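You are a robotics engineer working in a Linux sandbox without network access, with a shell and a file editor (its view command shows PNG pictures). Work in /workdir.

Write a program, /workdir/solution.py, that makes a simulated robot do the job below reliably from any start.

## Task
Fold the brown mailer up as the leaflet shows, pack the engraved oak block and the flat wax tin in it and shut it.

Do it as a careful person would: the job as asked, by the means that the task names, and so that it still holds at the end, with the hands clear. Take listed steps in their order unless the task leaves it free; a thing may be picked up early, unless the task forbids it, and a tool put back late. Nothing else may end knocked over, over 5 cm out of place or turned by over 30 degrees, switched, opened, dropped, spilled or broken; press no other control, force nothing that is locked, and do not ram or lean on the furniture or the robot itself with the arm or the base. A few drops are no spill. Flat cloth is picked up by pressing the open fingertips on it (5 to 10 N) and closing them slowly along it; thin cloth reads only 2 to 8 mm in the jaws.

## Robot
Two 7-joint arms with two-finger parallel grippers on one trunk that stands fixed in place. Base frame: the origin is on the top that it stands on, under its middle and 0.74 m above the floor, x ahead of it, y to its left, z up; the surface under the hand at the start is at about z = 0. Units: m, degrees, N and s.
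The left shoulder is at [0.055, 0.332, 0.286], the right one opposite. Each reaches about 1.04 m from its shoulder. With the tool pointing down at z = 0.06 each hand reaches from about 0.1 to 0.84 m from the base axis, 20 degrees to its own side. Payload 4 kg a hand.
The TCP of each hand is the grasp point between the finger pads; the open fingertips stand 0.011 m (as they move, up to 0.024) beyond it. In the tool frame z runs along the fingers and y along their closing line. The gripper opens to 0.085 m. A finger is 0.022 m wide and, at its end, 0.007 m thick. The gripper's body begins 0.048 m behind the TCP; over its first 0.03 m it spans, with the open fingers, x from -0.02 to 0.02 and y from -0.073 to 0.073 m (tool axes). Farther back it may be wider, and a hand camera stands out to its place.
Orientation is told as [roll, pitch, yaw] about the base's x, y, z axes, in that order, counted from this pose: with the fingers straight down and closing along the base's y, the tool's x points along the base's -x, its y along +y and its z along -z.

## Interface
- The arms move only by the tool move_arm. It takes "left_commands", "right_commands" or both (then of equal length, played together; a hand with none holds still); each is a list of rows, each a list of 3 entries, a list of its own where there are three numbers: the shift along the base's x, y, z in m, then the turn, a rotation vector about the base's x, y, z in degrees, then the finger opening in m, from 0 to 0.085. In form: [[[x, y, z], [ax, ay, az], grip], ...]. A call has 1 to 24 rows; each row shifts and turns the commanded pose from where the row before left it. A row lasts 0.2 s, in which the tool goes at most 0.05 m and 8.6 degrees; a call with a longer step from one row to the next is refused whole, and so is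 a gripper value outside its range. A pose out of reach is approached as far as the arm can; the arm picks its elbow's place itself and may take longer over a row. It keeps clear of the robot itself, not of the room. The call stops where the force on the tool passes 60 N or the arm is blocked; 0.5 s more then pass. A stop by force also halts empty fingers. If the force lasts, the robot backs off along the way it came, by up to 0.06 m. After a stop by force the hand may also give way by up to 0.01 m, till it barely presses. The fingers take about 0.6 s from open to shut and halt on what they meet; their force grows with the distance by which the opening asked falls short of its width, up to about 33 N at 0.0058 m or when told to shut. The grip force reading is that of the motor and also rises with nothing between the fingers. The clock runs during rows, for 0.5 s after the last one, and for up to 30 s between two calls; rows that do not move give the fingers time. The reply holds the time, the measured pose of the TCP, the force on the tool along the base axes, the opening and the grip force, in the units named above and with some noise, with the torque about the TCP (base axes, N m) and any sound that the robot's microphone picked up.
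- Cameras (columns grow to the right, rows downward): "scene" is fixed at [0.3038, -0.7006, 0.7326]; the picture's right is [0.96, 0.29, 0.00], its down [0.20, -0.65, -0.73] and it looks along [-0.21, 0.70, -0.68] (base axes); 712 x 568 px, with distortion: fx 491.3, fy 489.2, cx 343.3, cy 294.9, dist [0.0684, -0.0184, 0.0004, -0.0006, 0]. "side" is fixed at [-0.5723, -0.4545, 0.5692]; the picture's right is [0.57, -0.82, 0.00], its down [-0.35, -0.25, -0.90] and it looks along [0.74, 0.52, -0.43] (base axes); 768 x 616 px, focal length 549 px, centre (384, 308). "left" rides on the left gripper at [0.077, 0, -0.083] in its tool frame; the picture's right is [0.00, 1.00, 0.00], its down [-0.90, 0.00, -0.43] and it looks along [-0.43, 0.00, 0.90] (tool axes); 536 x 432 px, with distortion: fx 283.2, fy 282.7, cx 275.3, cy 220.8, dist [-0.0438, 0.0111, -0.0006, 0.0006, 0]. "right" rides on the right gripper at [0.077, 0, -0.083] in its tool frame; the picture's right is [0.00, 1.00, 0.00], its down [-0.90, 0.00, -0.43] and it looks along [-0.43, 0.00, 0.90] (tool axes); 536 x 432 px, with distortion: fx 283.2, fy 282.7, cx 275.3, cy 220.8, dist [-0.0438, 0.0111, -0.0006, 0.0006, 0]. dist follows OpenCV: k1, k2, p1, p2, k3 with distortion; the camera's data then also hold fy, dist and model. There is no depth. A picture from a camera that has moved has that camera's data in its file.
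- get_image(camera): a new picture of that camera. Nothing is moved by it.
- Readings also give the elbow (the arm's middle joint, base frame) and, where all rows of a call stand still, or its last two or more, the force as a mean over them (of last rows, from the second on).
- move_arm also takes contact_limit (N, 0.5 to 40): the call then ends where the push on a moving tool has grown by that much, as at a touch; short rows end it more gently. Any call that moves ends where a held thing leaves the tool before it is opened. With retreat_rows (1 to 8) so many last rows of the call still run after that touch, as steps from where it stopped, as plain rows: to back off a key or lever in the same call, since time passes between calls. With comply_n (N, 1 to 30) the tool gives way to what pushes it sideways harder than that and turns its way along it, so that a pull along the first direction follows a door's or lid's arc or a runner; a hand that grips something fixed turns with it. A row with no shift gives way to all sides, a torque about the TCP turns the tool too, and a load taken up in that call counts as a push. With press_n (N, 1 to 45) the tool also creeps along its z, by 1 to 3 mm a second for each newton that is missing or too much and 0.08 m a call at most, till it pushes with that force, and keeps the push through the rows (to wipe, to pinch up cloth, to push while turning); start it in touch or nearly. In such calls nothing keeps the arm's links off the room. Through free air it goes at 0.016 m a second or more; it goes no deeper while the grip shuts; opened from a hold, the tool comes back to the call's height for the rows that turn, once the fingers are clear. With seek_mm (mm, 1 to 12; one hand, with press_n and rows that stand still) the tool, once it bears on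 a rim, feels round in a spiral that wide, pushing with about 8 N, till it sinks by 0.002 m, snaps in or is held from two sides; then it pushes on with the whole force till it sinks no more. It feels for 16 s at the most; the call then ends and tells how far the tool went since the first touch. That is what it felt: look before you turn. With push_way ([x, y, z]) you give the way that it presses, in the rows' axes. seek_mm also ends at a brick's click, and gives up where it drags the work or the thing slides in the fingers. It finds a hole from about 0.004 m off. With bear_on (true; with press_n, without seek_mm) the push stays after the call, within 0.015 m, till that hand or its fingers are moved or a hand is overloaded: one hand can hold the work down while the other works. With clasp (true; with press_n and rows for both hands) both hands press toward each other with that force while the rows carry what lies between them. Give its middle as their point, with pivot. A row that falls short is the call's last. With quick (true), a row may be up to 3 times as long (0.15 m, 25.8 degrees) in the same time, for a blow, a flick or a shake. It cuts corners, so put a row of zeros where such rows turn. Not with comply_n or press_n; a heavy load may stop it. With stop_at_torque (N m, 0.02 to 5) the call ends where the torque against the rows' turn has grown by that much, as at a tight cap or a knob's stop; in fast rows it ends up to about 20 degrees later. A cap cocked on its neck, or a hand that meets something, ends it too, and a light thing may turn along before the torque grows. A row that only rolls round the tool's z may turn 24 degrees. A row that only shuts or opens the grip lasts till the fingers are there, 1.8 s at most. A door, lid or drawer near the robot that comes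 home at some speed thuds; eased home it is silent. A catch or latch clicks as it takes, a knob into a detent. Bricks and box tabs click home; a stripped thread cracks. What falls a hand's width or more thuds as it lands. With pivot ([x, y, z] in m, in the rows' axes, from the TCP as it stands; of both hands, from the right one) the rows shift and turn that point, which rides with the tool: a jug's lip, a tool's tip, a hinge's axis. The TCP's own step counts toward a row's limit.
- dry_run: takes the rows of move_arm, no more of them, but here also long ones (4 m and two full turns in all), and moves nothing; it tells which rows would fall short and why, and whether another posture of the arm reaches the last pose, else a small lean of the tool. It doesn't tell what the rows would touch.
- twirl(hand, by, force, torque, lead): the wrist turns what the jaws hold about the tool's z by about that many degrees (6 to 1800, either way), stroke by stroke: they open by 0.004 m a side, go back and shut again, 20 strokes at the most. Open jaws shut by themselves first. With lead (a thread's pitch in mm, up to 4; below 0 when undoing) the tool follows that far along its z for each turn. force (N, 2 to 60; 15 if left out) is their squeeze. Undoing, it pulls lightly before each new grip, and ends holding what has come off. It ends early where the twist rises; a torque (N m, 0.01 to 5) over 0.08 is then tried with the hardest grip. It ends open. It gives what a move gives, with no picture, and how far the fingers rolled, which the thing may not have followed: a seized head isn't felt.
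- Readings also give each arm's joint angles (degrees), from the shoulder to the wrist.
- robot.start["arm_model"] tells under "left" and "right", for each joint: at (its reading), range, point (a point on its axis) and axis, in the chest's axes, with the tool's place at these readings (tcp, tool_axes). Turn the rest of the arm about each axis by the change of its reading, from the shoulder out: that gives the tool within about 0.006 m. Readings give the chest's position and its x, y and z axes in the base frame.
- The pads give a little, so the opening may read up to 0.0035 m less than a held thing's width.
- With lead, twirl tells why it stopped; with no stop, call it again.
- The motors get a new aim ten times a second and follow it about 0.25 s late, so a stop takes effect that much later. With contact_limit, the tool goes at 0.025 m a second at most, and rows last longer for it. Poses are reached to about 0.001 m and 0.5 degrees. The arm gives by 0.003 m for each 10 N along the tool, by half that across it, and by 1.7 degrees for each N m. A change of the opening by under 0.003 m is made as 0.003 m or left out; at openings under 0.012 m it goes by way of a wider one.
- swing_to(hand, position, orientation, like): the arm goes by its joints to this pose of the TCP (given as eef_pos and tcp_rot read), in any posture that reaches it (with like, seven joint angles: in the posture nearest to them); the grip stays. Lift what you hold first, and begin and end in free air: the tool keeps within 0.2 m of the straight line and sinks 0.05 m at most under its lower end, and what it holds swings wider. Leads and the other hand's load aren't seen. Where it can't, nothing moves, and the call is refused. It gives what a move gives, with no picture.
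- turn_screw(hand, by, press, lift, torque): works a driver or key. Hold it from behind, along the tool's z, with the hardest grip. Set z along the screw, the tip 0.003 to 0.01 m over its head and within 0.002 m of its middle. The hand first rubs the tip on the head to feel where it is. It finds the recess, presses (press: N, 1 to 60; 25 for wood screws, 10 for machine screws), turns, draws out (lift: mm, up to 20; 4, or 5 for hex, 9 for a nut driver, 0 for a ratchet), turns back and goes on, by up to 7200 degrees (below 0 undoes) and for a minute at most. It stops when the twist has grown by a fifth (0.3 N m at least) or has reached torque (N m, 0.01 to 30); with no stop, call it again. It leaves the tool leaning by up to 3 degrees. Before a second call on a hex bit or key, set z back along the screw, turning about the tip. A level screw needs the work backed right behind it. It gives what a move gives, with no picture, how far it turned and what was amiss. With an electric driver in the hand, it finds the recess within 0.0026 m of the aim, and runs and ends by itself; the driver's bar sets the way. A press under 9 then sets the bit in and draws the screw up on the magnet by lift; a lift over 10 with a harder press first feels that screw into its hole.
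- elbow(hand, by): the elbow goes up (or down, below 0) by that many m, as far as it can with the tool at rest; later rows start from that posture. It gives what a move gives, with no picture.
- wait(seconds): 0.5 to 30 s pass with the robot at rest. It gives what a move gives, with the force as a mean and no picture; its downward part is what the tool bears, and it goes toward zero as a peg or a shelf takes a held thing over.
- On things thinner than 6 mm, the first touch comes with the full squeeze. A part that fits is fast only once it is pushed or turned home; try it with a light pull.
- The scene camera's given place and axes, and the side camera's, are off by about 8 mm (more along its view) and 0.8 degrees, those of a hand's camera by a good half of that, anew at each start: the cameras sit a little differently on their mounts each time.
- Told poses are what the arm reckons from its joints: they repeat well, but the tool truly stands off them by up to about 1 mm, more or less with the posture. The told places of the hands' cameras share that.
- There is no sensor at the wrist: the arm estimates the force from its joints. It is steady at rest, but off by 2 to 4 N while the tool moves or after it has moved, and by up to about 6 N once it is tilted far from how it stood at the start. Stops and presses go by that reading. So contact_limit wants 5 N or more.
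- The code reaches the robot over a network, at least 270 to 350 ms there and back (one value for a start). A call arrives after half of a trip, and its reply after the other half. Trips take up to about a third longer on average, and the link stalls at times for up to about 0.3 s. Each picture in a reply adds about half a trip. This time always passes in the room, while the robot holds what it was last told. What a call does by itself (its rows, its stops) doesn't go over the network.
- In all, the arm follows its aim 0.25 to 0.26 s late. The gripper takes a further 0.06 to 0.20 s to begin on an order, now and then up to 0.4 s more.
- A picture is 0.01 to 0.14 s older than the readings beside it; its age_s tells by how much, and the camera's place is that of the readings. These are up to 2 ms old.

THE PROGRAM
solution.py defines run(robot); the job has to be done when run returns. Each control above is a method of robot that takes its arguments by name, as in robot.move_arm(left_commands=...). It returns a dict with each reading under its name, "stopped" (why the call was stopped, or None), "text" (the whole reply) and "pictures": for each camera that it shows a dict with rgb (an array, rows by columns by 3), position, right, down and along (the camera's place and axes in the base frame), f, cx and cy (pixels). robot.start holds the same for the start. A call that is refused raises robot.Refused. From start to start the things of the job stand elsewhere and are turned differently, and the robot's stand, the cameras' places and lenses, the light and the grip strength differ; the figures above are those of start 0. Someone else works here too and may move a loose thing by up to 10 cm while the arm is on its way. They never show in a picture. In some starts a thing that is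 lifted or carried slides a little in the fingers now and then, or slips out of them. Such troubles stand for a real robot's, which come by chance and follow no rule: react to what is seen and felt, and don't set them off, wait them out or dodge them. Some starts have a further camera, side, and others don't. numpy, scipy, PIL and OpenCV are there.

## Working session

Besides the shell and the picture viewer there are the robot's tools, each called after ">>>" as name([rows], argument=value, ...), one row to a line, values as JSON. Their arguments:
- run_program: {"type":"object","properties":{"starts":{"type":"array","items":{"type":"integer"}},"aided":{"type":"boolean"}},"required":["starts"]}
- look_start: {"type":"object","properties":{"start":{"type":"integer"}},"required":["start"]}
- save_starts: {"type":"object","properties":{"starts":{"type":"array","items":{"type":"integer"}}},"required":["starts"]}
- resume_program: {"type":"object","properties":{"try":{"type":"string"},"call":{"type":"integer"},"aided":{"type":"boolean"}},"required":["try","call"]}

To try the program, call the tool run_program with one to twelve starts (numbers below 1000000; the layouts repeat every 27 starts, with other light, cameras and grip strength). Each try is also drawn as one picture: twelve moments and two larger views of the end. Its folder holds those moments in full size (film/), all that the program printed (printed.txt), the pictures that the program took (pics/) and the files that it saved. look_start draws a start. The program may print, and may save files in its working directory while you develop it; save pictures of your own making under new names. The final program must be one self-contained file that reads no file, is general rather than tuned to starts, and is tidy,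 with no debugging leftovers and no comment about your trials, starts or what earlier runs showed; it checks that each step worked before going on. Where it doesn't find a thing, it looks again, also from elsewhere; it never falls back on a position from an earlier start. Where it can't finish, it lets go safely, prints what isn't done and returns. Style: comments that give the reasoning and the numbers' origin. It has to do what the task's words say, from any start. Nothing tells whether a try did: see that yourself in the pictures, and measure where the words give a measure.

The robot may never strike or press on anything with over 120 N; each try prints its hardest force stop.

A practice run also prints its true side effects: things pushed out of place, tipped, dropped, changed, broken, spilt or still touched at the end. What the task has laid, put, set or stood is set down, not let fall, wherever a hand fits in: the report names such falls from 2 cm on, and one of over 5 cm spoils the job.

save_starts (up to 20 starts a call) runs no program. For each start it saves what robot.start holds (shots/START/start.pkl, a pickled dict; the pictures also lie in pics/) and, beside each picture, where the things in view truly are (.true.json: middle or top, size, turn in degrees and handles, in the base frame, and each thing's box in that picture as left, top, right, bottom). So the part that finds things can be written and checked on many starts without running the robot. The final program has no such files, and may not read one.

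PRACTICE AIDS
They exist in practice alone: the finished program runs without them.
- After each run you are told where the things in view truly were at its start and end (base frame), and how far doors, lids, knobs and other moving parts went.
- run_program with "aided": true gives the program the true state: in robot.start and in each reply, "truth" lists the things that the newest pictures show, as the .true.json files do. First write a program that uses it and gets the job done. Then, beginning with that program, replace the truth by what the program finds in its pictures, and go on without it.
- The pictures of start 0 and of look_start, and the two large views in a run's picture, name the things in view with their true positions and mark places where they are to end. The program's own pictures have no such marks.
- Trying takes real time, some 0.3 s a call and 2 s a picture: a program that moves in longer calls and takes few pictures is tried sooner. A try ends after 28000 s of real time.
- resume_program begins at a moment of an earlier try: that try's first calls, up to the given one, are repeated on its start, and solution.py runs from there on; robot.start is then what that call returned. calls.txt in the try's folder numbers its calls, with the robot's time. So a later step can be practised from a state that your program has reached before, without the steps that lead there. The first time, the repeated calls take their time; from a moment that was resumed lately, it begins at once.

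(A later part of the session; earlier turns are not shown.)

```bash
cd /workdir && sed -n 1,340p final/e_job.py
```

```text
# ---------------------------------------------------------------- the job

def placed(box, keys, side=1):
    """Keys in the mailer's frame, each a pose or (pose, opening), as keys for that side's hand."""
    return [(box @ key[0].on_side(side), key[1]) if isinstance(key, tuple) else box @ key.on_side(side)
            for key in keys]


def apart(one, other):
    """How far two places differ: mm, with a degree as the 2 mm it makes at the mailer's side."""
    return np.linalg.norm((one.p - other.p)[:2]) + 2 * abs(wrap(one.yaw - other.yaw))


class Job:
    def __init__(self, robot):
        self.arms = Arms(robot)
        self.eyes = Eyes(self.arms)
        self.box = None      # the mailer's place
        self.angles = {}     # its folds
        self.loose = []      # the raised panels that nothing holds at their angle
        self.items = {}      # where the block and the tin lie on the table; None for one that is lost
        self.table = None    # the plan's cells that are table, with nothing else on it
        self.holder = self.grip = None   # the hand that pinches the front wall, and its pose on the mailer
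        self.troubles = 0    # in the present step

    # ------------------------------------------------------------ looking

    def shape(self):
        return mailer_shape(self.box, self.angles)

    def rest(self, *hands, off=None):
        """Lifts hands to where they see the mailer and leave the other hand room over it, or over `off`."""
        work = off or self.box or Frame()
        for hand in hands or SIDE:
            side = SIDE[hand]
            watch = WATCH.shifted(0, np.clip(side * work.p[1] - 20, 0, 220), 0).on_side(side)
            if np.linalg.norm(self.arms.at[hand].p - watch.p) > 25:
                self.arms.travel(hand, watch, 85)

    def look(self, *hands, expect=None):
        """Measures the mailer anew. With `expect`, it is trouble if it is not where it was."""
        views = [self.eyes.view(hand) for hand in hands or SIDE]
        before = self.box
        self.box, self.angles = self.eyes.follow_mailer(views, self.box, self.angles, self.loose)
        if expect and apart(before, self.box) > expect:
            raise Trouble('the mailer has moved')
        if self.holder:
            # The pads tell the wall's plane better than a picture does. Along it, it may have slid.
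            self.check_pinch()
            held = self.arms.at[self.holder] @ self.grip.inverse()
            slid = held.inverse()(self.box.p)[1]
            self.box, self.grip = flat(*held((0, slid, 0))[:2], held.yaw), self.grip.shifted(0, -slid, 0)
        return views

    def measure(self, views, options):
        """Takes, of several sets of angles, the one whose silhouette suits the pictures best."""
        self.angles = min(({**self.angles, **option} for option in options),
                          key=lambda angles: misfit(views, mailer_shape(self.box, angles)))

    def approach(self, hand, hover, side=1):
        """Goes over the work and looks once more, since things may be moved while the arm travels."""
        self.arms.travel(hand, eased(hand, self.box @ hover.on_side(side)), 85)
        other = OTHER[hand]
        return self.look(hand, *[other] * int(self.arms.at[other].p[2] > 100), expect=20)

    def survey(self, lookouts):
        self.arms.play({hand: [(self.arms.at[hand].at_height(360), 85)] for hand in SIDE})
        views = []
        for lookout in lookouts:
            for hand, side in SIDE.items():
                self.arms.swing(hand, lookout.on_side(side))
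            views += [self.eyes.view(hand) for hand in SIDE]
        return views

    def find_things(self):
        views = self.survey(LOOKOUTS)
        self.eyes.learn_table(views)
        self.box = self.eyes.find_blank(views) or self.eyes.find_blank(views + self.survey(MORE_LOOKOUTS))
        if not self.box:
            raise Trouble('the mailer is not in sight')
        self.items = {name: self.eyes.find_item(name, views, self.shape()) for name in ITEM_WIDTH}
        things = self.shape() + [part for name in self.items for part in item_shape(name, self.place_of(name))]
        self.table = (shares(views)['bare'] > 0.5) | grown(footprint(things), 4)

    def place_of(self, name):
        """Where an item lies. One that is lost is looked for, from other places too."""
        views = []
        for lookouts in (LOOKOUTS, MORE_LOOKOUTS):
            if not self.items[name]:
                views += self.survey(lookouts)
                self.items[name] = self.eyes.find_item(name, views, self.shape())
        if not self.items[name]:
            raise Trouble(f'the {name} is not in sight')
        return self.items[name]

    # ------------------------------------------------------------ holding and moving the mailer

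    def work(self, hand, keys, side=1, **options):
        return self.arms.move(hand, *placed(self.box, keys, side), **options)

    def both(self, keys, **options):
        return self.arms.play({hand: placed(self.box, keys, side) for hand, side in SIDE.items()}, **options)

    def hold_down(self, hand, press):
        """Shut fingers on the base; 11 mm past the touch the arm's give makes about 25 N."""
        self.approach(hand, press.shifted(0, 0, 130))
        self.work(hand, [(press.shifted(0, 0, 130), 0), press.shifted(0, 0, 12)])
        if not self.arms.lower(hand, 20):
            raise Trouble('felt nothing to press on')
        self.arms.move(hand, self.arms.at[hand].shifted(0, 0, -11), step=5)

    def pinch(self, hand, grip):
        """Takes the front wall. It leans out by up to 20 degrees, so the fingers start further out."""
        self.let_go()
        self.rest(OTHER[hand])
        self.approach(hand, grip.shifted(-7, 0, 130))
        self.work(hand, [(grip.shifted(-8, 0, 0).at_height(100), 55)])
        if not self.work(hand, [grip.shifted(-5, 0, 35), grip], contact_limit=12):
            raise Trouble('the fingers met something on their way over the front wall')
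        self.arms.grip(hand, 0)
        self.holder, self.grip = hand, grip
        self.angles['front'] = 90
        self.check_pinch()

    def check_pinch(self):
        if not 1.2 < self.arms.width(self.holder) < 2 * CARD:
            raise Trouble('the front wall is not between the fingers')

    def carry(self, *places):
        self.arms.move(self.holder, *[place @ self.grip for place in places], step=15)
        self.box = places[-1]
        self.check_pinch()

    def let_go(self):
        if self.holder:
            hand, self.holder = self.holder, None
            self.arms.grip(hand, 40)
            self.work(hand, [self.grip.shifted(-4, 0, 0).at_height(110)])
            self.rest(hand)

    def bring(self, stand):
        """Takes the mailer to a stand by its front wall, with a new pinch where the wrist runs out."""
        for _ in range(4):
            if apart(self.box, stand) < 10:
                return
            self.let_go()
            way = clear_way(self.box, stand)
            hand, grip, reach = plan_pinch(way)
            if reach < 2:
                break
            self.pinch(hand, grip)
            self.carry(*way[1:reach])
            self.let_go()
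            self.look()
        if apart(self.box, stand) > 10:
            raise Trouble('could not bring the mailer to where it can be worked on')

    def leave_at(self, stand):
        if self.holder:
            self.rest(OTHER[self.holder], off=stand)
            self.carry(stand)
            self.let_go()
        self.bring(stand)

    def hold_at(self, hand, grip, stand):
        """Ends with that pinch at that stand."""
        if self.holder != hand or not np.allclose(self.grip.p, grip.p, atol=15):
            way = clear_way(self.box, stand)[:-2]   # the stands themselves are chosen to be just in reach
            if pinch_reach(hand, grip, way) < len(way):
                self.bring(stand)
            self.pinch(hand, grip)
        self.carry(*clear_way(self.box, stand)[1:])

    def cramped(self):
        """Whether the blank's front wall lies flat and too near the trunk to be raised there."""
        if self.angles.get('front', 0) > 20 or abs(self.box.yaw) > 90:
            return False
        edge = beads(self.box((-112, -140, 15)), self.box((-112, 140, 15)), 16)
        return gap(edge, TRUNK) < 0 or not plan_front(self.box)

    def draw_blank(self):
        """Slides the flat blank from under the mast, a finger in each notch between ear and wing.

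        Fingers that only press on the card slip on it as easily as it slips on the table."""
        way = straight_way(self.box, FRONT_STAND)

        def finger(hand, place, u, v, z):
            tip = eased(hand, place @ pose(u, v, z, 0, 0, 180 * (hand == 'right')).on_side(SIDE[hand]))
            return tip.shifted(0, 0, abs(tip.R[2, :2]) @ PAD)

        def fingers(*keys, step=15):
            self.arms.play({hand: [(finger(hand, *key), 0) for key in keys] for hand in SIDE}, step)

        for hand in SIDE:
            self.arms.travel(hand, finger(hand, self.box, 146, 152, 130), 85)
        self.look(expect=20)
        fingers((self.box, 146, 152, 130), (self.box, 146, 152, 12), step=30)
        fingers((self.box, 146, 152, -1.2), (self.box, 138.3, 133, -1.2), step=6)
        fingers(*[(place, 138.3, 133, -1.2) for place in way[1:]], step=8)
        self.box = FRONT_STAND
        fingers((self.box, 143, 145, -1), (self.box, 143, 145, 100))
        self.rest()
        self.look()

    # ------------------------------------------------------------ the block and the tin

    def bench(self):
        """The cells that the blank and the fingers round it will pass over."""
        if self.loose == ['lid']:   # it is a box by now
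            return grown(footprint(self.shape()), 70 / CELL)
        places = [side_stand(side, x, y) for side in (1, -1) for x, y in ((168, 38), (232, 66))]
        shapes = [mailer_shape(place, {'front': 76, 'back': 76}) for place in places]
        if 'back' not in self.angles:
            start = self.box
            if self.cramped():
                shapes += [mailer_shape(place, {}) for place in straight_way(start, FRONT_STAND)]
                start = FRONT_STAND
            shapes += [mailer_shape(place, {'front': 76}) for place in clear_way(start, BACK_STAND)]
        return grown(footprint(sum(shapes, [])), 28 / CELL)

    def obstacles(self, name):
        """For each hand, what it has to keep off while it moves this item."""
        raised = edge_points([part for panel, part in zip(PANELS, self.shape())
                              if panel.endswith(('lid', 'tuck', 'wing'))])[::3]
        balls = [TRUNK, fence(self.table), np.c_[raised, np.zeros(len(raised))][raised[:, 2] > 30]]
        balls += [beads(place((-25 * (other == 'block'), 0, 0)), place((25 * (other == 'block'), 0, 0)), 28)
                  for other, place in self.items.items() if other != name and place]
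        return {hand: np.vstack(balls + [self.arms.balls(OTHER[hand]) + (0, 0, 0, ARM_GAP)]) for hand in SIDE}

    def park(self, name):
        """Sets an item down on bare table off the bench, if possible where it can be taken from straight above."""
        place = self.place_of(name)
        others = [part for other, at in self.items.items() if other != name and at for part in item_shape(other, at)]
        taken = self.bench() | grown(footprint(others), 30 / CELL)   # with room for the fingers
        free = ndimage.binary_closing(self.table, iterations=2) & ~taken
        room = cv2.distanceTransform(np.uint8(free), cv2.DIST_L2, 5) * CELL
        spots = PLAN_CORNER + 7 * CELL * np.argwhere(room[::7, ::7] > np.linalg.norm(ITEM_SLABS[name].corners[0]) + 12)

        def awkwardness(spot):
            upright = any(all(feasible(hand, pose(*spot, 3, 0, 0, camera), 85) for camera in (0, 90 * side))
                          for hand, side in SIDE.items())
            return np.linalg.norm(spot - place.p[:2]) + 2000 * (not upright)

        goals = [(spot, range(0, 360, 45)) for spot in sorted(spots[(spots[:, 0] > -60) & (spots[:, 0] < 290)],
                                                              key=awkwardness)]
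        set_down = self.transfer(name, goals, (0, 10, -10, 20, -20, 30, -30, 40, -40), into=None)
        if not set_down:
            raise Trouble(f'found no place for the {name} that a hand can take it to')
        self.items[name] = set_down

    def transfer(self, name, goals, leans, into):
        """Picks an item up and sets it down at one of the goals. Returns its new place, or None if
        no hand can do that."""
        arms, place = self.arms, self.place_of(name)
        self.rest(off=place)
        plan = plan_transfer(name, place, goals, leans, self.obstacles(name), into, self.troubles)
        if not plan:
            return None
        hand, grasp, keys, end = plan
        goal = end @ grasp.inverse() @ place
        arms.travel(hand, grasp.backed(ITEM_HOVER), 85)
        seen = self.items[name] = self.eyes.find_item(name, [self.eyes.view(hand)], self.shape())
        if seen:
            seen = flat(*seen.p[:2], place.yaw + (name == 'block') * wrap(2 * (seen.yaw - place.yaw)) / 2)
        if not seen or apart(seen, place) > 25:
            raise Trouble(f'the {name} is no longer where it was')
        grasp = seen @ place.inverse() @ grasp
        arms.move(hand, grasp.backed(45))
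        if not arms.move(hand, grasp, contact_limit=10):
            raise Trouble(f'the fingers met something on their way down to the {name}')
        arms.grip(hand, 0)
        self.items[name] = None

        def check_grasp():
            if abs(arms.width(hand) - ITEM_WIDTH[name]) > 6:
                raise Trouble(f'the {name} is not in the fingers')

        def set_down(tip):
            arms.move(hand, tip.at_height(arms.at[hand].p[2]))
            arms.move(hand, tip.shifted(0, 0, -4), step=5, contact_limit=8)
            check_grasp()
            return arms.at[hand].p[2] < tip.p[2] + 12

        def release():
            arms.grip(hand, ITEM_WIDTH[name] + 7)
            arms.move(hand, arms.at[hand].backed(ITEM_HOVER))

        check_grasp()
        arms.move(hand, *keys)
        check_grasp()
        if into:
            self.look(OTHER[hand])
            end = self.box @ into.inverse() @ end
        if (into and apart(self.box, into) > 30) or not set_down(end):
            arms.move(hand, *keys[::-1])
            set_down(grasp)
            release()
            self.items[name] = seen
            raise Trouble(f'the {name} did not go into its place')
        release()
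        self.rest()
        return goal

    def clear_bench(self):
        for name in self.items:
            if (footprint(item_shape(name, self.place_of(name))) & self.bench()).any():
                self.park(name)

    def pack(self, name):
        self.leave_at(BOX_STAND)
        (u, v), cameras = BERTHS[name]
        for _ in range(2):
            goals = [(self.box((u, v, 0))[:2], [self.box.yaw + camera for camera in cameras])]
            if self.transfer(name, goals, (0, 6, -6), into=self.box):
                del self.items[name]
                return
            self.park(name)   # it lies where it can only be taken at a slant
        raise Trouble(f'no hand can take the {name} into the mailer')

    # ------------------------------------------------------------ the folds

    def raise_front(self):
        self.clear_bench()
        self.rest()
        if self.cramped():
            self.draw_blank()
        plan = plan_front(self.box)
        if not plan:
            raise Trouble('the hands cannot get at the front wall')
        holder, press, lifter, keys = plan
        self.hold_down(holder, press)
        outside = keys[0].shifted(-15, 0, 0)
        self.approach(lifter, outside.shifted(0, 0, 130))
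        self.work(lifter, [(outside.shifted(0, 0, 130), 0), outside.at_height(12)])
        self.work(lifter, [outside], step=5)
        self.work(lifter, keys, step=7)
        self.arms.wait(3)
        away = Frame(keys[-1].R, (-100, keys[-1].p[1], 54))
        self.work(lifter, [away, away.at_height(130)])
        self.rest(lifter)
```

```bash
cd /workdir && sed -n 340,700p final/e_job.py; cat final/dbg.py final/harness.py; cat exp.py x1.py
```

```text
        self.rest(lifter)
        self.work(holder, [press.shifted(0, 0, 100)])
        self.rest()
        self.angles['front'], self.loose = 76, ['front']
        self.measure(self.look(), [{'front': angle} for angle in range(0, 100, 5)])
        if self.angles['front'] < 60:
            raise Trouble('the front wall did not stay up')

    def lift_lid(self):
        """Takes the tuck's edge up by friction, as at the front wall. That leaves the edge a little
        off the table, so that the finger can then go deeper and sweep it over."""
        outside = lid_edge(0, 258, 0)
        self.approach('left', outside.at_height(130))
        self.work('left', [(outside.at_height(130), 0), outside.at_height(10)])
        # Where the lid hangs over the table's edge, the finger can go below it.
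        self.arms.lower('left', 24)
        under = 2.5 - self.arms.at['left'].p[2]
        self.work('left', [lid_edge(0, 256, under), lid_edge(0, 244, under)], step=5)
        self.work('left', [lid_edge(angle, radius, under + 0.5 * (angle > 2)) for angle, radius in (
            (1, 244), (2, 244), (5, 244), (10, 243.3), (15, 242.3), (20, 240.7), (24, 239.3), (28, 238))], step=12)
        self.work('left', [lid_edge(*key) for key in ((20, 245, 3), (12, 252, 3), (6, 262, 3))], step=20)

    def sweep_lid(self):
        """Folds the lid over to about 115 degrees, from where it springs back to about 55."""
        end = folded(self.angles)['tuck']((TUCK_HINGE + 62, 0, 0))
        keys = [key for key in LID_SWEEP if key.p[2] > end[2] - 40]
        self.work('left', [keys[0].shifted(max(0, end[0] + 25 - keys[0].p[0]), 0, 0)] + keys, step=22)
        self.work('left', LID_SWEEP[-2:-6:-1] + [pose(300, BACK_LINE, 150)], step=30)
        self.rest('left')
        self.measure([self.eyes.view('left')], [{'lid': angle} for angle in range(0, 90, 4)])
        self.loose = ['front', 'lid']

    def pinch_flap(self, grips, reach, what):
        """Slides open fingers `reach` mm along standing flaps and shuts them. `grips` are by hand."""
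        for hand, grip in grips.items():
            self.arms.travel(hand, grip.backed(reach), 70)
        if not self.arms.play({hand: [grip] for hand, grip in grips.items()}, contact_limit=8):
            raise Trouble(f'the fingers met something on their way over {what}')
        self.arms.play({hand: [(grip, 0)] for hand, grip in grips.items()})
        if not all(1.2 < self.arms.width(hand) < 2 * CARD for hand in grips):
            raise Trouble(f'{what} is not between the fingers')

    def raise_back(self):
        """A push on the lid only bends the lid's own hinge. But a pinched wing fixes the lid, and
        the back wall then has to follow like a crank."""
        self.clear_bench()
        back = self.angles.get('back', 0)
        self.hold_at('right', pinch_at(BACK_LINE, 90), back_stand(back))
        if back + self.angles.get('lid', 0) < 12:
            self.lift_lid()
            self.sweep_lid()
        elif back + self.angles['lid'] < 40:
            self.arms.travel('left', self.box @ pose(325, BACK_LINE, 240), 0)
            self.sweep_lid()
        slope = back + self.angles['lid']
        if slope < 40:
            raise Trouble('the lid did not come up')
        self.pinch_flap({'left': self.box @ crank_grip(back, slope)}, 130, 'the wing')
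        self.angles['back'], self.loose = 45, ['front', 'back', 'lid']
        if back < 20:
            # A new crease is stiff until it breaks, and the base would tip up instead. So the holder
            # spreads its fingers and bears on the base with the inner one, 5 mm past the touch.
            spread = self.grip.shifted(36, 0, 0).at_height(CARD - shortfall(80) - 5)
            self.work('right', [(self.grip, 30), (spread.at_height(self.grip.p[2]), 80)], step=15)
            self.work('right', [spread], step=5)
            self.work('left', [crank_grip(angle, slope) for angle in np.linspace(back, 36, 5)[1:]], step=8)
            self.work('right', [spread.at_height(self.grip.p[2]), (self.grip, 30)], step=15)
            self.arms.grip('right', 0)
            self.check_pinch()
            back = 36
        # Beyond 130 degrees the flat side panels lever the ears backward, which limits the fold. On
        # the way back the lid is bent forward to stay upright, or its weight would pull the wall out.
        folds = [(angle, np.interp(angle, (back, 120), (slope, 90))) for angle in np.linspace(back, 163, 11)[1:]]
        folds += [(145, 90), (128, 94), (112, 102), (100, 110), (96, 112), (92, 95)]
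        stands = [back_stand(angle) for angle in np.maximum.accumulate([angle for angle, _ in folds])]
        front = folded({'front': 90})['front'].inverse() @ self.grip
        self.arms.play({
            'left': [stand @ crank_grip(angle, slope).shifted(0, 0, 1) for stand, (angle, slope) in zip(stands, folds)],
            'right': [stand @ folded({'front': np.interp(angle, (100, 140), (90, 80))})['front'] @ front
                      for stand, (angle, _) in zip(stands, folds)]}, step=12)
        self.box = stands[-1]
        self.arms.grip('left', 40)
        self.arms.move('left', self.arms.at['left'].backed(125))
        self.rest('left')
        self.angles.update({'back': 86, 'lid': 0, 'left back ear': -20, 'right back ear': -20})
        self.measure(self.look('left'), [{'back': back, 'lid': slope - back}
                                         for back in range(0, 100, 6) for slope in range(24, 110, 6)])
        if self.angles['back'] < 72:
            raise Trouble('the back wall did not stay up')

    def side_look(self, hand):
        return self.approach(hand, pose(-12, 135, 185, 0, 0, 90), SIDE[hand])

    def hold_for(self, hand, x, y):
        """The other hand takes the front wall, well away from the side where this one is to work."""
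        side = SIDE[hand]
        self.hold_at(OTHER[hand], pinch_at(-45, -90).on_side(side), side_stand(side, x, y))

    def fold_ears(self, hand):
        arms, side = self.arms, SIDE[hand]
        self.hold_for(hand, 205, 54)
        self.side_look(hand)
        arms.grip(hand, 0)
        arms.swing(hand, self.box @ FRONT_EAR[0].at_height(90).on_side(side))
        self.work(hand, FRONT_EAR, side, step=15)
        arms.wait(4)
        self.work(hand, FRONT_EAR[-2:3:-1] + [pose(-15, 135, 32, 0, 0, 30), pose(-10, 140, 100, 0, 0, 30)], side, step=20)
        for part, step in ((BACK_EAR[:4], 25), (BACK_EAR[4:], 15)):
            stands = [side_stand(side, *at) for at, _ in part]
            arms.play({hand: [eased(hand, stand @ key.on_side(side)) for stand, (_, key) in zip(stands, part)],
                       self.holder: [stand @ self.grip for stand in stands]}, step)
            self.box = stands[-1]
        arms.wait(4)
        away = [BACK_EAR[-2][1], BACK_EAR[-3][1], pose(0, 140, 40, 5, 15, 55), pose(-10, 150, 130, 5, 10, 55)]
        arms.move(hand, *[eased(hand, key) for key in placed(self.box, away, side)], step=20)
        self.check_pinch()
        ears = (f'{hand} front ear', f'{hand} back ear')
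        self.angles.update(dict.fromkeys(ears, 85))
        views = self.side_look(hand)
        for ear in ears:
            self.measure(views, [{ear: angle} for angle in (-20, 0, 30, 85)])
        if min(self.angles[ear] for ear in ears) < 85:
            raise Trouble('an ear did not stay in')

    def roll_wall(self, hand):
        arms, side = self.arms, SIDE[hand]
        self.hold_for(hand, 232, 66)
        self.side_look(hand)
        arms.clicks = 0
        # The holder tips the mailer up, so that the fingers get under the side panel.
        arms.grip(hand, 0)
        outside = pose(-8, 280, 12, 20, 32, -100)
        arms.swing(hand, self.box @ outside.at_height(110).on_side(side))
        self.work(hand, [outside], side)
        held = arms.at[self.holder]
        arms.move(self.holder, held.shifted(6, 0, 38), step=10)
        self.work(hand, [outside.shifted(0, -10, -3), outside.shifted(0, -37, -3)], side, step=10)
        arms.play({self.holder: [held], hand: placed(self.box, SIDE_WALL[:1], side)}, step=10)
        self.work(hand, SIDE_WALL[1:], side, step=13)
        # The outer pad stays on the outer wall while the inner one draws the inner wall to it.
        for opening in (30, 24, 18, 0):
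            self.work(hand, [(pose(-3, 106 - max(opening, 10) / 2, 9), opening)], side)
        arms.grip(hand, 40)
        self.work(hand, [pose(-3, 101, 90)], side)
        # A push on top, 4 mm past the touch, sends the two tabs into their slots.
        arms.grip(hand, 0)
        self.work(hand, [pose(-3, 98, 76)], side)
        self.work(hand, [pose(-3, 98, 66)], side, step=3)
        arms.wait(2)
        self.work(hand, [pose(-3, 98, 130)], side)
        if not arms.clicks:
            raise Trouble('its tabs did not click home')
        self.angles.update({f'{hand} outer': 90, f'{hand} top': 82, f'{hand} inner': 98, f'{hand} front ear': 90,
                            f'{hand} back ear': 90, 'front': 90, 'back': 88})
        self.loose = ['lid']

    def hold_by_the_right(self):
        """A shallow pinch, over what is packed, leaning out of the other hand's way."""
        self.hold_at('right', pinch_at(-55, 90, z=35, lean_v=-10), TUCK_STAND)

    def stand_lid(self, radius):
        """Pushes the lid 14 degrees past upright, from behind its far end; it springs back to upright."""
        self.rest('left')
        self.look('left')
        now = vec(self.angles['back'], min(self.angles['lid'] - 6, -10))
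        keys = [pose(*folded({'back': back, 'lid': lid})['lid']((LID_HINGE + radius, 60, 0)) + (11, 0, -22))
                for back, lid in np.linspace(now, (90, 16), 8)]
        self.arms.travel('left', self.box @ keys[0].shifted(8, 0, 0).at_height(280), 0)
        self.work('left', [keys[0].shifted(8, 0, 0)] + keys, step=15)
        self.arms.wait(1)
        clear = keys[-1].shifted(radius / 3, 0, 0)
        self.work('left', [clear, clear.shifted(10, 0, 60)], step=20)
        self.rest('left')
        self.angles.update(back=88, lid=0)
        self.measure(self.look('left'), [{'lid': angle} for angle in range(-50, 20, 3)])
        if self.angles['lid'] < -15:
            raise Trouble('the lid did not stay upright')

    def crease_wings(self):
        """Both at once, so that their pulls cancel and the box needs no holder."""
        self.leave_at(BOX_STAND)
        self.rest()
        self.look()
        lid = self.angles['lid']
        self.pinch_flap({hand: self.box @ wing_grip(lid, 0).on_side(side) for hand, side in SIDE.items()}, 125, 'a wing')
        self.both([wing_grip(lid * (1 - wing / 105), wing) for wing in range(15, 106, 15)])
        self.arms.wait(3)
        self.both([wing_grip(0, wing) for wing in (90, 75, 62)])
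        self.both([(wing_grip(0, 62), 30)])
        self.both([wing_grip(0, 62).backed(125)])
        self.rest()
        wings = ('left wing', 'right wing')
        self.angles.update({'lid': 0, **dict.fromkeys(wings, 60)})
        views = self.look()
        for wing in wings:
            self.measure(views, [{wing: angle} for angle in range(0, 90, 10)])
        if min(self.angles[wing] for wing in wings) < 40:
            raise Trouble('a wing did not keep its crease')

    def crease_tuck(self):
        """The lid is drawn back as the tuck is rolled forward, so that the hand stays nearly upright."""
        self.hold_by_the_right()
        self.rest('left')
        self.look('left', expect=20)
        self.pinch_flap({'left': self.box @ tuck_grip(self.angles['lid'], 0)}, 75, 'the tuck')
        self.work('left', [tuck_grip(*key) for key in ((-20, 20), (-40, 40), (-58, 58), (-62, 75), (-62, 92), (-62, 108))],
                  step=15)
        self.arms.wait(3)
        self.work('left', [tuck_grip(-50, 86), tuck_grip(-36, 63)])
        self.arms.grip('left', 40)
        self.work('left', [tuck_grip(-36, 63).backed(55)])
        self.rest('left')
        self.angles.update(lid=-25, tuck=55)
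        self.measure(self.look('left'), [{'tuck': angle} for angle in range(0, 90, 5)])
        if self.angles['tuck'] < 35:
            raise Trouble('the tuck did not keep its crease')

    def stand_lid_again(self):
        self.hold_by_the_right()
        self.stand_lid(LID)
        self.leave_at(BOX_STAND)

    def lower_lid(self):
        """Each hand holds a wing square to the lid and brings it down inside the side wall. There
        the wings' friction keeps the lid about half shut, if it is let back slowly."""
        self.rest()
        self.look()
        start, opening = corner_hold(-3, 60, 8, 26, 84)
        for hand, side in SIDE.items():
            self.arms.travel(hand, self.box @ start.shifted(8, 55, 55).on_side(side), 85)
        self.look(expect=20)
        self.both([(start.shifted(*by), opening) for by in ((8, 55, 55), (4, 28, 10), (2, 4, 0))], step=15)
        self.both([corner_hold(*key) for key in (
            (0, 80, 8, 26, 84), (0, 99, 8, 26, 84), (10, 99, 8, 25, 84), (20, 99, 8, 24, 84), (30, 99, 10, 23, 85),
            (40, 99, 12, 22, 86), (50, 99, 14, 22, 87), (65, 97, 17, 22, 91))], step=8)
        self.arms.wait(3)
        self.both([corner_hold(65, 84, 17, 22, 91)], step=8)
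        self.both([corner_hold(lid, 84, 15, 22, 91) for lid in range(58, 29, -7)], step=3)
        last = corner_hold(30, 84, 15, 22, 91)[0]
        self.both([last.shifted(15, 60, 15), last.shifted(15, 80, 60)], step=20)
        self.rest()
        self.box = self.box @ flat(-9, 0)   # the push on the lid slides the box
        self.angles.update({'lid': 44, 'left wing': 88, 'right wing': 88})
        self.measure(self.look(), [{'lid': angle} for angle in range(-10, 70, 3)])
        if self.angles['lid'] < 33:
            raise Trouble('the wings did not stay inside the walls')

    def tuck_in(self):
        """One hand backs the box. The other bends the tuck under and leads it behind the front wall."""
        self.approach('left', pose(100, 20, 140, 12, 0, 0))
        self.work('left', [(pose(85, 20, 45, 15, 0, 0), 80), pose(69, 20, 40, 15, 0, 0)], step=15)
        keys = [nose_hold(*key) for key in (
            (45, 70, 48, 92, 4), (46, 80, 48, 92, 4), (47, 92, 48, 90, 4), (48, 105, 47, 84, 3), (49, 118, 46, 80),
            (58, 118, 40, 78), (64, 114, 34, 78), (70, 108, 26, 80), (75, 104, 17, 84))]
        self.arms.travel('right', self.box @ keys[0][0].shifted(0, 0, 50), keys[0][1])
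        self.work('right', keys, step=10)
        last, opening = keys[-1]
        self.work('right', [(last.shifted(*(-8 * last.R[:, 1])), opening + 16)])
        self.work('right', [last.shifted(-12, 0, 30)], step=5)
        over = pose(-30, 0, 150, -10, 0, 90)
        self.work('right', [over])
        self.arms.grip('right', 0)
        self.work('right', [over.at_height(69)], step=12)
        self.arms.wait(4)
        self.work('right', [over])
        self.work('left', [pose(95, 20, 150, 15, 0, 0)])
        self.rest()
        self.angles.update(lid=90, tuck=90)
        self.measure(self.look(), [{'lid': lid, 'tuck': tuck} for lid in range(90, 29, -5) for tuck in (90, 50)])
        if self.angles['lid'] < 85 or self.angles['tuck'] < 90:
            raise Trouble('the lid did not stay shut')

    # ------------------------------------------------------------ the whole

    def back_off(self):
        """Opens the fingers, draws them back the way they point, and lifts the hands clear."""
        self.holder = None
        for hand in SIDE:
            if self.arms.at[hand].p[2] < LANE - 40:
                if 1.2 < self.arms.width(hand) < 20:
                    self.arms.grip(hand, 35)
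                self.arms.move(hand, self.arms.at[hand].backed(90), step=20)
        self.rest()

    def steps(self):
        return [('find the mailer, the block and the tin', self.find_things),
                ('raise the front wall', self.raise_front),
                ('raise the back wall', self.raise_back),
                ('fold in the right ears', lambda: self.fold_ears('right')),
                ('fold in the left ears', lambda: self.fold_ears('left')),
                ('roll the left wall over', lambda: self.roll_wall('left')),
                ('roll the right wall over', lambda: self.roll_wall('right')),
                ('pack the block', lambda: self.pack('block')),
                ('pack the tin', lambda: self.pack('tin')),
                ('crease the wings', self.crease_wings),
                ('crease the tuck', self.crease_tuck),
                ('stand the lid upright again', self.stand_lid_again),
                ('lower the lid with its wings inside', self.lower_lid),
                ('tuck the lid in', self.tuck_in)]

    def attempt(self, what, step):
        """Tries a step up to four times, with a fresh look after each trouble."""
        for self.troubles in range(4):
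            try:
                if self.troubles and self.box:
                    self.look()
                step()
                return True
            except Trouble as trouble:
                print(f'Trying to {what}: {trouble}.')
            try:
                self.back_off()
            except Trouble as trouble:
                print(f'Backing off: {trouble}.')
        return False


def run(robot):
    job = Job(robot)
    steps = job.steps()
    for index, (what, step) in enumerate(steps):
        if not job.attempt(what, step):
            print('Not done: ' + '; '.join(what for what, _ in steps[index:]) + '.')
            return
    print('The mailer is folded, packed and shut.')
np.set_printoptions(suppress=True,precision=1,linewidth=200)
SHORT={'front wall':'front','back wall':'back','lid':'lid','tuck flap':'tuck'}
for a in SIDE:
    for k,v in(('front ear','front ear'),('back ear','back ear'),('outer wall','outer'),('wall top','top'),('inner wall','inner'),('lid wing','wing')): SHORT[a+' '+k]=a+' '+v
class Truth:
    def __init__(s,robot): s.robot=robot; s.ang={}; s.things={}; s.M=None
    def take(s,lst):
        th={x['name']:x for x in lst}; s.things.update(th); s.new={}
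        for k,x in th.items():
            if 'now' in x and k[13:] in SHORT: s.new[SHORT[k[13:]]]=x['now']
        s.ang.update(s.new); m=th.get('brown mailer')
        if m:
            yaw=m['yaw']+90; c=vec(*m['centre'])*1000
            A=[(0,0)];B=[c[:2]]
            for k,x in th.items():
                if 'pivot' in x and k[13:] in('left outer wall','right outer wall','back wall','front wall'):
                    A.append(PANELS[SHORT[k[13:]]][1]); B.append(vec(*x['pivot'][:2])*1000)
            A=np.array(A,float);B=np.array(B)
            s.M=flat(*(B-A@turn([0,0,yaw])[:2,:2].T).mean(0),yaw)
        return s.M
    def __call__(s,cam='scene'): return s.take(s.robot.get_image(camera=cam)['truth'])
def fm(M): return f'({M.p[0]:.1f},{M.p[1]:.1f},{M.yaw:.1f})'
def st(arms,M,h,tag=''):
    r=arms.reply; T=arms.measured(h)
    print(tag,h[0],r['t'],M.inverse()(T.p),'F',M.R.T@vec(*r[h+'_force']),'g',round(arms.width(h),1),'q',[round(x) for x in r[h+'_joint angles']],r['stopped'] or '')
import pickle, base64, zlib, time, traceback
class Counted:
    def __init__(s,robot): s.r=robot; s.n=0; s.start=robot.start; s.Refused=robot.Refused; s.truth=Truth(robot); s.t=robot.start['t']
    def __getattr__(s,k):
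        def f(**kw):
            s.n+=1; r=getattr(s.r,k)(**kw); s.t=r.get('t',s.t)
            if r.get('truth') and k=='get_image': s.truth.take(r['truth'])
            if r.get('stopped') or 'heard' in r.get('text','') or 'out of reach' in r.get('text',''):
                LOG(f'   call {s.n} {k}:',str(r.get('stopped'))[:110],[l for l in r['text'].split('\n') if l.startswith('heard')])
            if k in('move_arm','wait'):
                F={h:vec(*r[h+'_force']) for h in SIDE}
                if max(np.linalg.norm(x) for x in F.values())>32: LOG(f'   call {s.n} force',F)
            return r
        return f
def LOG(*a):
    with open('log.txt','a') as f: print(*a,file=f)
def fa(A,keys=None): return ' '.join(f"{''.join(w[0] for w in k.split()) if ' ' in k else k}={A[k]:.0f}" for k in (keys or A) if k in A and (keys or abs(A[k])>4))
KEEP=('box','angles','loose','items','table','holder','grip')
def dump(job):
    fr=lambda x:('F',x.R.tolist(),x.p.tolist()) if isinstance(x,Frame) else {k:fr(v) for k,v in x.items()} if isinstance(x,dict) else x
    return fr({'job':{k:getattr(job,k) for k in KEEP+tuple(k for k in vars(job) if k not in KEEP+('arms','eyes') and not callable(getattr(job,k)))},'mount':job.eyes.mount,'table':job.eyes.table,'at':job.arms.at,'opening':job.arms.opening})
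def undump(job,d):
    fr=lambda x:Frame(np.array(x[1]),x[2]) if isinstance(x,tuple) and len(x)==3 and isinstance(x[0],str) else {k:fr(v) for k,v in x.items()} if isinstance(x,dict) else x
    d=fr(d); vars(job).update(d['job']); job.eyes.mount=d['mount']; job.eyes.table=d['table']; job.arms.at=d['at']; job.arms.opening=d['opening']
def run(robot):
    rb=Counted(robot); job=Job(rb); T=rb.truth; first=0; cnt=[0]
    for (t,k),blob in sorted(RESUME.items(),key=lambda x:abs(x[0][0]-robot.start['t']))[:1]:
        if abs(t-robot.start['t'])<5: undump(job,pickle.loads(zlib.decompress(base64.b64decode(blob)))); first=k
    view=job.eyes.view
    def view2(hand):
        v=view(hand); v.n=rb.n
        with open(f'view_{rb.n:03d}.pkl','wb') as f: pickle.dump(dict(hand=hand,balls=np.vstack([TRUNK]+[job.arms.balls(h) for h in SIDE]),state=dump(job)|{'job':{k:x for k,x in dump(job)['job'].items() if k!='table'}},pic={k:x for k,x in rb.last.items() if k!='rgb'},jpg=cv2.imencode('.png',np.uint8(rb.last['rgb']))[1],truth=(T.M and numbers_of(T.M),dict(T.ang),{k:x for k,x in T.things.items() if k.startswith(('engr','flat'))})),f)
        return v
    gi=rb.get_image
    def get_image(**kw): r=gi(**kw); rb.last=r['pictures'][kw['camera']]; return r
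    rb.get_image=get_image; job.eyes.view=view2
    def report(tag):
        s=f' {tag} c{rb.n} t{rb.t:.0f} {fm(job.box)} {fa(job.angles,job.loose) if job.loose else ""}'
        if T.M: e=T.M.inverse()@job.box; s+=f' | err{fm(e)} true {fa(T.ang)}'
        LOG(s)
    look=job.look
    def look2(*a,**k):
        t=time.process_time()
        try: return look(*a,**k)
        finally: report(f'look {"".join(h[0] for h in a)} {time.process_time()-t:.0f}s')
    job.look=look2; measure=job.measure
    def measure2(v,o):
        measure(v,o); LOG('  measured',fa(job.angles,list(o[0])),'| true',fa(T.ang,list(o[0])))
    job.measure=measure2; fi=job.eyes.find_item
    def fi2(name,v,m):
        r=fi(name,v,m); x=T.things.get({'block':'engraved oak block','tin':'flat wax tin'}[name])
        LOG('  item',name,f'c{rb.n}',r and fm(r),x and f"| true {vec(*x['centre'])*1000} {x['yaw']}"); return r
    job.eyes.find_item=fi2
    for nm in('draw_blank','pinch','park','carry','lift_lid'):
        def w(*a,f=getattr(job,nm),nm=nm):
            LOG(f' >{nm} c{rb.n}',*([a[0],a[1].p,round(a[1].yaw)] if nm=='pinch' else [fm(a[-1])] if nm=='carry' else a)); return f(*a)
        setattr(job,nm,w)
    global print
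    bo=job.back_off
    def back_off():
        LOG('!! trouble at call',rb.n,traceback.format_exc(limit=0).strip() if False else ''); cnt[0]+=1
        if cnt[0]>MAXTROUBLE: raise SystemExit
        bo()
    job.back_off=back_off
    try:
      for k,(what,step) in enumerate(job.steps()):
        if k<first: continue
        LOG(f'== {k} {what} call {rb.n} t {rb.t}')
        pickle.dump((rb.t,dump(job)),open(f'state_{k}.pkl','wb'))
        if k>=first+NSTEPS or k>LAST: break
        if not job.attempt(what,step): LOG('GAVE UP'); break
        if k==0: report('found')
      else: print('DONE')
    except SystemExit: pass
    except Exception: LOG(traceback.format_exc()); print(traceback.format_exc()[-600:])
    LOG('end call',rb.n,'t',rb.t)
"""exp.py file.py [run:viewcall]: builds solution.py from the parts + an experiment's run(); S = state saved at that view"""
import sys,pickle,zlib,base64,glob,ast
src='\n\n'.join(open(f'/workdir/final/{f}.py').read() for f in('a_geo','b_arms','c_eyes','d_plan','e_job','dbg'))+'\nRESUME={};LAST=NSTEPS=99;MAXTROUBLE=0\n'+open('/workdir/final/harness.py').read()
S={}
for a in sys.argv[2:]:
    r,k=a.split(':'); d=sorted(glob.glob(f'/workdir/runs/{r}*'))[0]; S[a]=pickle.load(open(f'{d}/state_{k}.pkl','rb'))
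src+=f"\nS=pickle.loads(zlib.decompress(base64.b64decode({base64.b64encode(zlib.compress(pickle.dumps(S))).decode()!r})))\n"+'''
def begin(robot,key=None):
    rb=Counted(robot); job=Job(rb); at=dict(job.arms.at); op=dict(job.arms.opening)
    if S: undump(job,(S[key] if key else min(S.values(),key=lambda s:abs(s[0]-robot.start['t'])))[1])
    job.arms.at=at; job.arms.opening={h:0 if w<3.5 else w for h,w in op.items()}
    return rb,job,job.arms
def tr(rb,tag='',cam='scene'):
    rb.get_image(camera=cam); print('TRUE',tag,rb.truth.M and fm(rb.truth.M),fa(rb.truth.new)); return rb.truth.M
def trace(rb,job,cams=('scene',),every=1,only=None):
    a=job.arms; play=a.play; n=[0]
    def play2(plan,step=35,**o):
        N=len(next(iter(plan.values()))); ok=True
        for i in range(0,N,every):
            ok=play({h:k[i:i+every] for h,k in plan.items()},step,**o); n[0]+=1; new={}
            rep=a.reply
            for c in cams: r=rb.get_image(camera=c); new.update(rb.truth.new); cv2.imwrite(f'k{n[0]:02d}_{c}.png',np.uint8(r['pictures'][c]['rgb'])[...,::-1])
            M=rb.truth.M or job.box
            LOG(n[0],f'c{rb.n}',*[f"{h[0]}{np.round(M.inverse()(a.measured(h).p)).astype(int)} F{np.round(M.R.T@vec(*rep[h+'_force'])).astype(int)} g{a.width(h):.0f}" for h in SIDE if a.at[h].p[2]<270],fm(M),fa(new,[k for k in sorted(new) if abs(new[k])>2 and (not only or any(x in k for x in only))] or ['-']))
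            if not ok: break
        return ok
    a.play=play2
'''+open(sys.argv[1]).read()
ast.parse(src); open('/workdir/solution.py','w').write(src)
def run(robot):
    rb,job,a=begin(robot); job.holder=None
    pf=job.pinch_flap
    def pf2(*x): pf(*x); trace(rb,job,('scene','left'),only=('back','lid','wing','front'))
    job.pinch_flap=pf2
    try: job.raise_back()
    except Trouble as e: print(e)
    print(job.angles); tr(rb)
```

>>> resume_program(try="056_start13", call=60, aided=true)

```text
start 13: the program ran to its end; ended at 362 s after 122 calls; force stops 0; side effects: sample mailer front is still touched; picture: runs/062_start13/film.png
truly, at the start (base frame, m): brown mailer middle [0.171, 0.139, 0.002], turned 103.0 degrees; engraved oak block middle [0.059, -0.208, 0.01], turned 34.0 degrees; brown mailer inside top [0.167, 0.139, 0.003], turned 103.0 degrees; flat wax tin middle [0.314, 0.508, 0.01], turned 35.0 degrees; brown mailer left front ear middle [0.292, 0.037, 0.002], turned to -0.0 degrees (shut 90.0, open 0.0); brown mailer left wall top middle [0.211, -0.03, 0.002], turned to 0.0 degrees (shut 90.0, open 0.0); brown mailer left outer wall middle [0.203, 0.006, 0.002], turned to 0.0 degrees (shut 90.0, open 0.0); brown mailer left inner wall middle [0.22, -0.065, 0.002], turned to 0.0 degrees (shut 90.0, open 0.0); brown mailer front wall middle [0.263, 0.162, 0.002], turned to 0.0 degrees (shut 90.0, open 0.0); brown mailer left back ear middle [0.109, -0.006, 0.002], turned to 0.0 degrees (shut 90.0, open 0.0); brown mailer right front ear middle [0.232, 0.285, 0.002], turned to -0.0 degrees (shut 90.0, open 0.0); brown mailer back wall middle [0.078, 0.117, 0.002], turned to -0.0 degrees (shut 90.0, open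 0.0); brown mailer right outer wall middle [0.139, 0.273, 0.002], turned to 0.0 degrees (shut 90.0, open 0.0); brown mailer left lid wing middle [0.014, -0.018, 0.002], turned to 0.0 degrees (shut 90.0, open 0.0); brown mailer right wall top middle [0.13, 0.309, 0.002], turned to 0.0 degrees (shut 90.0, open 0.0)
truly, at the end (base frame, m): brown mailer middle [0.228, -0.043, 0.002], turned -90.0 degrees; engraved oak block middle [0.162, 0.57, 0.01], turned 45.0 degrees; brown mailer inside top [0.232, -0.043, 0.003], turned -90.0 degrees; flat wax tin middle [0.314, 0.508, 0.01], turned 35.0 degrees; brown mailer front wall middle [0.166, -0.043, 0.035], turned to 89.7 degrees (shut 90.0, open 0.0); brown mailer left front ear middle [0.167, 0.085, 0.034], turned to -0.0 degrees (shut 90.0, open 0.0); brown mailer left outer wall middle [0.228, 0.094, 0.002], turned to 0.3 degrees (shut 90.0, open 0.0); brown mailer back wall middle [0.298, -0.043, 0.034], turned to 76.3 degrees (shut 90.0, open 0.0); brown mailer left wall top middle [0.228, 0.131, 0.002], turned to -0.0 degrees (shut 90.0, open 0.0); brown mailer right front ear middle [0.166, -0.17, 0.034], turned to -0.0 degrees (shut 90.0, open 0.0); brown mailer left back ear middle [0.302, 0.084, 0.032], turned to -9.1 degrees (shut 90.0, open 0.0); brown mailer right outer wall middle [0.228, -0.18, 0.002], turned to 0.1 degrees (shut 90.0, open 0.0); brown mailer lid middle [0.32, -0.043, 0.125], turned to -0.1 degrees (shut 90.0, open 0.0); brown mailer left inner wall middle [0.228, 0.167, 0.002], turned to -0.0 degrees (shut 90.0, open 0.0); brown mailer left lid wing middle [0.319, 0.074, 0.126], turned to 1.4 degrees (shut 90.0, open 0.0); brown mailer right back ear middle [0.301, -0.17, 0.032],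 turned to -9.1 degrees (shut 90.0, open 0.0)
truly, parts that move: brown mailer left front ear turns from 90 (shut) to 0 (open) degrees: -0 at the start, -0 to -0 on the way, -0 at the end; brown mailer left wall top turns from 90 (shut) to 0 (open) degrees: 0 at the start, 0 to 0 on the way, -0 at the end; brown mailer left outer wall turns from 90 (shut) to 0 (open) degrees: 0 at the start, 0 to 1.9 on the way, 0.3 at the end; brown mailer left inner wall turns from 90 (shut) to 0 (open) degrees: 0 at the start, 0 to 0 on the way, -0 at the end; brown mailer front wall turns from 90 (shut) to 0 (open) degrees: 0 at the start, 0 to 105.5 on the way, 89.7 at the end; brown mailer left back ear turns from 90 (shut) to 0 (open) degrees: 0 at the start, -23.8 to 0.2 on the way, -9.1 at the end; brown mailer right front ear turns from 90 (shut) to 0 (open) degrees: -0 at the start, -0 to -0 on the way, -0 at the end; brown mailer back wall turns from 90 (shut) to 0 (open) degrees: -0 at the start, -0.5 to 147.3 on the way, 76.3 at the end
{'front': np.float64(89.06741554043427), 'lid': 0, 'back': 78, 'left back ear': -20, 'right back ear': -20}
TRUE  (228.2,-43.0,0.0) front=90 back=76 lbe=-9 rbe=-9
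```

```bash
cd /workdir && cat runs/062_start13/log.txt | cut -c1-220; ls runs/062_start13 | head -80
```

```text
1 c31 l[166 126  43] F[2 0 3] g3 r[-62  27   5] F[ 0  1 -1] g30 (151.0,128.0,27.0) front=80 lid=48
2 c34 l[166 126  44] F[2 0 3] g3 r[-26  28   6] F[-2  0  2] g81 (151.2,128.0,27.0) front=92 lid=48
3 c37 l[166 126  44] F[1 0 3] g3 r[-25  28  -9] F[ 0 -1 10] g81 (151.0,128.0,27.0) front=101 lid=48
4 c40 l[165 126  53] F[ 0  0 -2] g3 r[-24  28  -9] F[ 0 -1 10] g81 (151.0,128.0,27.0) back=8 front=102 lid=40
5 c43 l[163 126  62] F[ 1  0 -1] g3 r[-24  28  -9] F[ 0 -1 10] g82 (151.0,128.0,27.0) back=13 front=102 lid=35
6 c46 l[160 126  74] F[-1  0 -4] g3 r[-21  28  -9] F[ 1 -1 10] g83 (150.0,127.0,27.0) back=19 front=105 lid=28
7 c49 l[156 126  82] F[ 2  1 -3] g3 r[-21  28  -8] F[-1 -2 11] g83 (149.0,127.0,27.0) back=27 front=105 lid=20
   call 50 move_arm: stopped in row 2 (right hand): the held thing left the tool; the commanded pose is now the measured one []
8 c53 l[161 126  85] F[ 3 -1  1] g3 r[-20  30   5] F[-3  0  0] g81 (148.0,123.2,28.0) back=12 front=105 lid=27
9 c55 l[161 126  85] F[ 3 -1  1] g3 r[-20  30   5] F[-3  0  0] g81 (148.0,123.2,28.0) back=12 front=105 lid=27
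10 c58 l[162 126  85] F[ 1 -1  0] g3 r[-55  31   7] F[-1  0  3] g29 (147.0,122.8,28.0) back=12 front=94 lid=27
11 c61 l[161 127  85] F[ 3 -2  2] g3 r[-61  32   6] F[-5  0  5] g3 (150.4,124.0,28.0) back=12 front=99 lid=27
12 c64 l[151 126  99] F[8 2 3] g4 r[-61  32   6] F[-8  1  2] g3 (159.8,96.2,23.0) back=17 front=100 lid=30
13 c67 l[139 125 111] F[11  1  5] g4 r[-61  33   6] F[-12   0   3] g3 (172.2,64.2,19.0) back=24 front=101 lid=31
14 c70 l[117 126 120] F[9 2 4] g6 r[-63  33   6] F[-12   0   4] g3 (188.0,34.4,14.0) back=50 front=96 lid=17
15 c73 l[ 91 125 125] F[4 3 3] g4 r[-61  32   6] F[-7  1  2] g3 (205.0,4.2,9.0) back=76 front=92
16 c76 l[ 68 126 126] F[5 1 3] g3 r[-61  32   6] F[-7  1  3] g3 (220.0,-26.2,4.0) back=91 front=91 lid=-10
17 c79 l[ 48 126 123] F[4 1 2] g3 r[-62  33   6] F[-5  2  2] g3 (226.2,-39.4,2.0) back=104 front=88 lid=-16
18 c82 l[ 29 126 116] F[ 4 -4  6] g3 r[-62  32   6] F[-5  0  5] g3 (226.8,-39.4,2.0) back=118 front=84 lid=-27
19 c85 l[ 17 126 107] F[ 4 -1  7] g3 r[-62  32   6] F[-3  1  4] g3 (227.4,-39.4,2.0) back=132 front=81 lid=-41
20 c88 l[ 10 125 100] F[ 3  0 22] g3 r[-62  32   6] F[-3  2  5] g4 (227.7,-39.3,2.0) back=142 front=80 lbe=-10 lid=-50
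21 c91 l[  5 125  88] F[ 3  2 26] g3 r[-62  32   6] F[-2  2  5] g4 (227.7,-39.5,2.0) back=147 front=80 lbe=-24 lid=-55
22 c94 l[ 13 124  98] F[ 4 -2  1] g3 r[-62  32   6] F[-3  2  6] g4 (227.6,-39.0,2.0) back=135 front=80 lbe=-9 lid=-43
23 c97 l[ 21 125 112] F[ 4 -2  2] g3 r[-62  32   6] F[-4  2  1] g4 (227.8,-39.0,2.0) back=121 front=86 lbe=-9 lid=-29 rbe=-9
24 c100 l[ 28 125 120] F[ 2 -3  1] g3 r[-61  32   6] F[-1  3  2] g4 (228.4,-39.0,2.0) back=107 front=90 lbe=-9 lid=-9 rbe=-9
25 c103 l[ 33 125 122] F[ 2 -3  0] g3 r[-61  32   6] F[-2  2  2] g3 (229.0,-39.6,2.0) back=97 front=94 lbe=-9 lid=8
26 c106 l[ 33 125 122] F[ 2 -3  0] g3 r[-61  32   6] F[-2  2  2] g3 (229.0,-39.6,2.0) back=97 front=94 lbe=-9 lid=8
27 c109 l[ 55 125 127] F[ 0 -3  3] g3 r[-61  32   6] F[-2  2  2] g3 (228.8,-40.0,2.0) back=90 front=94 lbe=-9
28 c112 l[ 51 129 127] F[ 1 -2  3] g40 r[-62  32   6] F[-2  0  3] g3 (228.2,-43.0,0.0) back=88 front=90 lbe=-9 rbe=-9
29 c115 l[ 40 152 248] F[ 0 -1  2] g40 r[-62  32   6] F[0 1 0] g3 (228.2,-42.8,0.0) back=80 front=90 lbe=-9 rbe=-9
30 c119 r[-62  32   5] F[-1 -1  3] g3 (228.2,-43.0,0.0) back=77 front=90 lbe=-9
calls.txt
film
film.png
k01_left.png
k01_scene.png
k02_left.png
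k02_scene.png
k03_left.png
k03_scene.png
k04_left.png
k04_scene.png
k05_left.png
k05_scene.png
k06_left.png
k06_scene.png
k07_left.png
k07_scene.png
k08_left.png
k08_scene.png
k09_left.png
k09_scene.png
k10_left.png
k10_scene.png
k11_left.png
k11_scene.png
k12_left.png
k12_scene.png
k13_left.png
k13_scene.png
k14_left.png
k14_scene.png
k15_left.png
k15_scene.png
k16_left.png
k16_scene.png
k17_left.png
k17_scene.png
k18_left.png
k18_scene.png
k19_left.png
k19_scene.png
k20_left.png
k20_scene.png
k21_left.png
k21_scene.png
k22_left.png
k22_scene.png
k23_left.png
k23_scene.png
k24_left.png
k24_scene.png
k25_left.png
k25_scene.png
k26_left.png
k26_scene.png
k27_left.png
k27_scene.png
k28_left.png
k28_scene.png
k29_left.png
k29_scene.png
k30_left.png
k30_scene.png
log.txt
pics
printed.txt
solution.py
```

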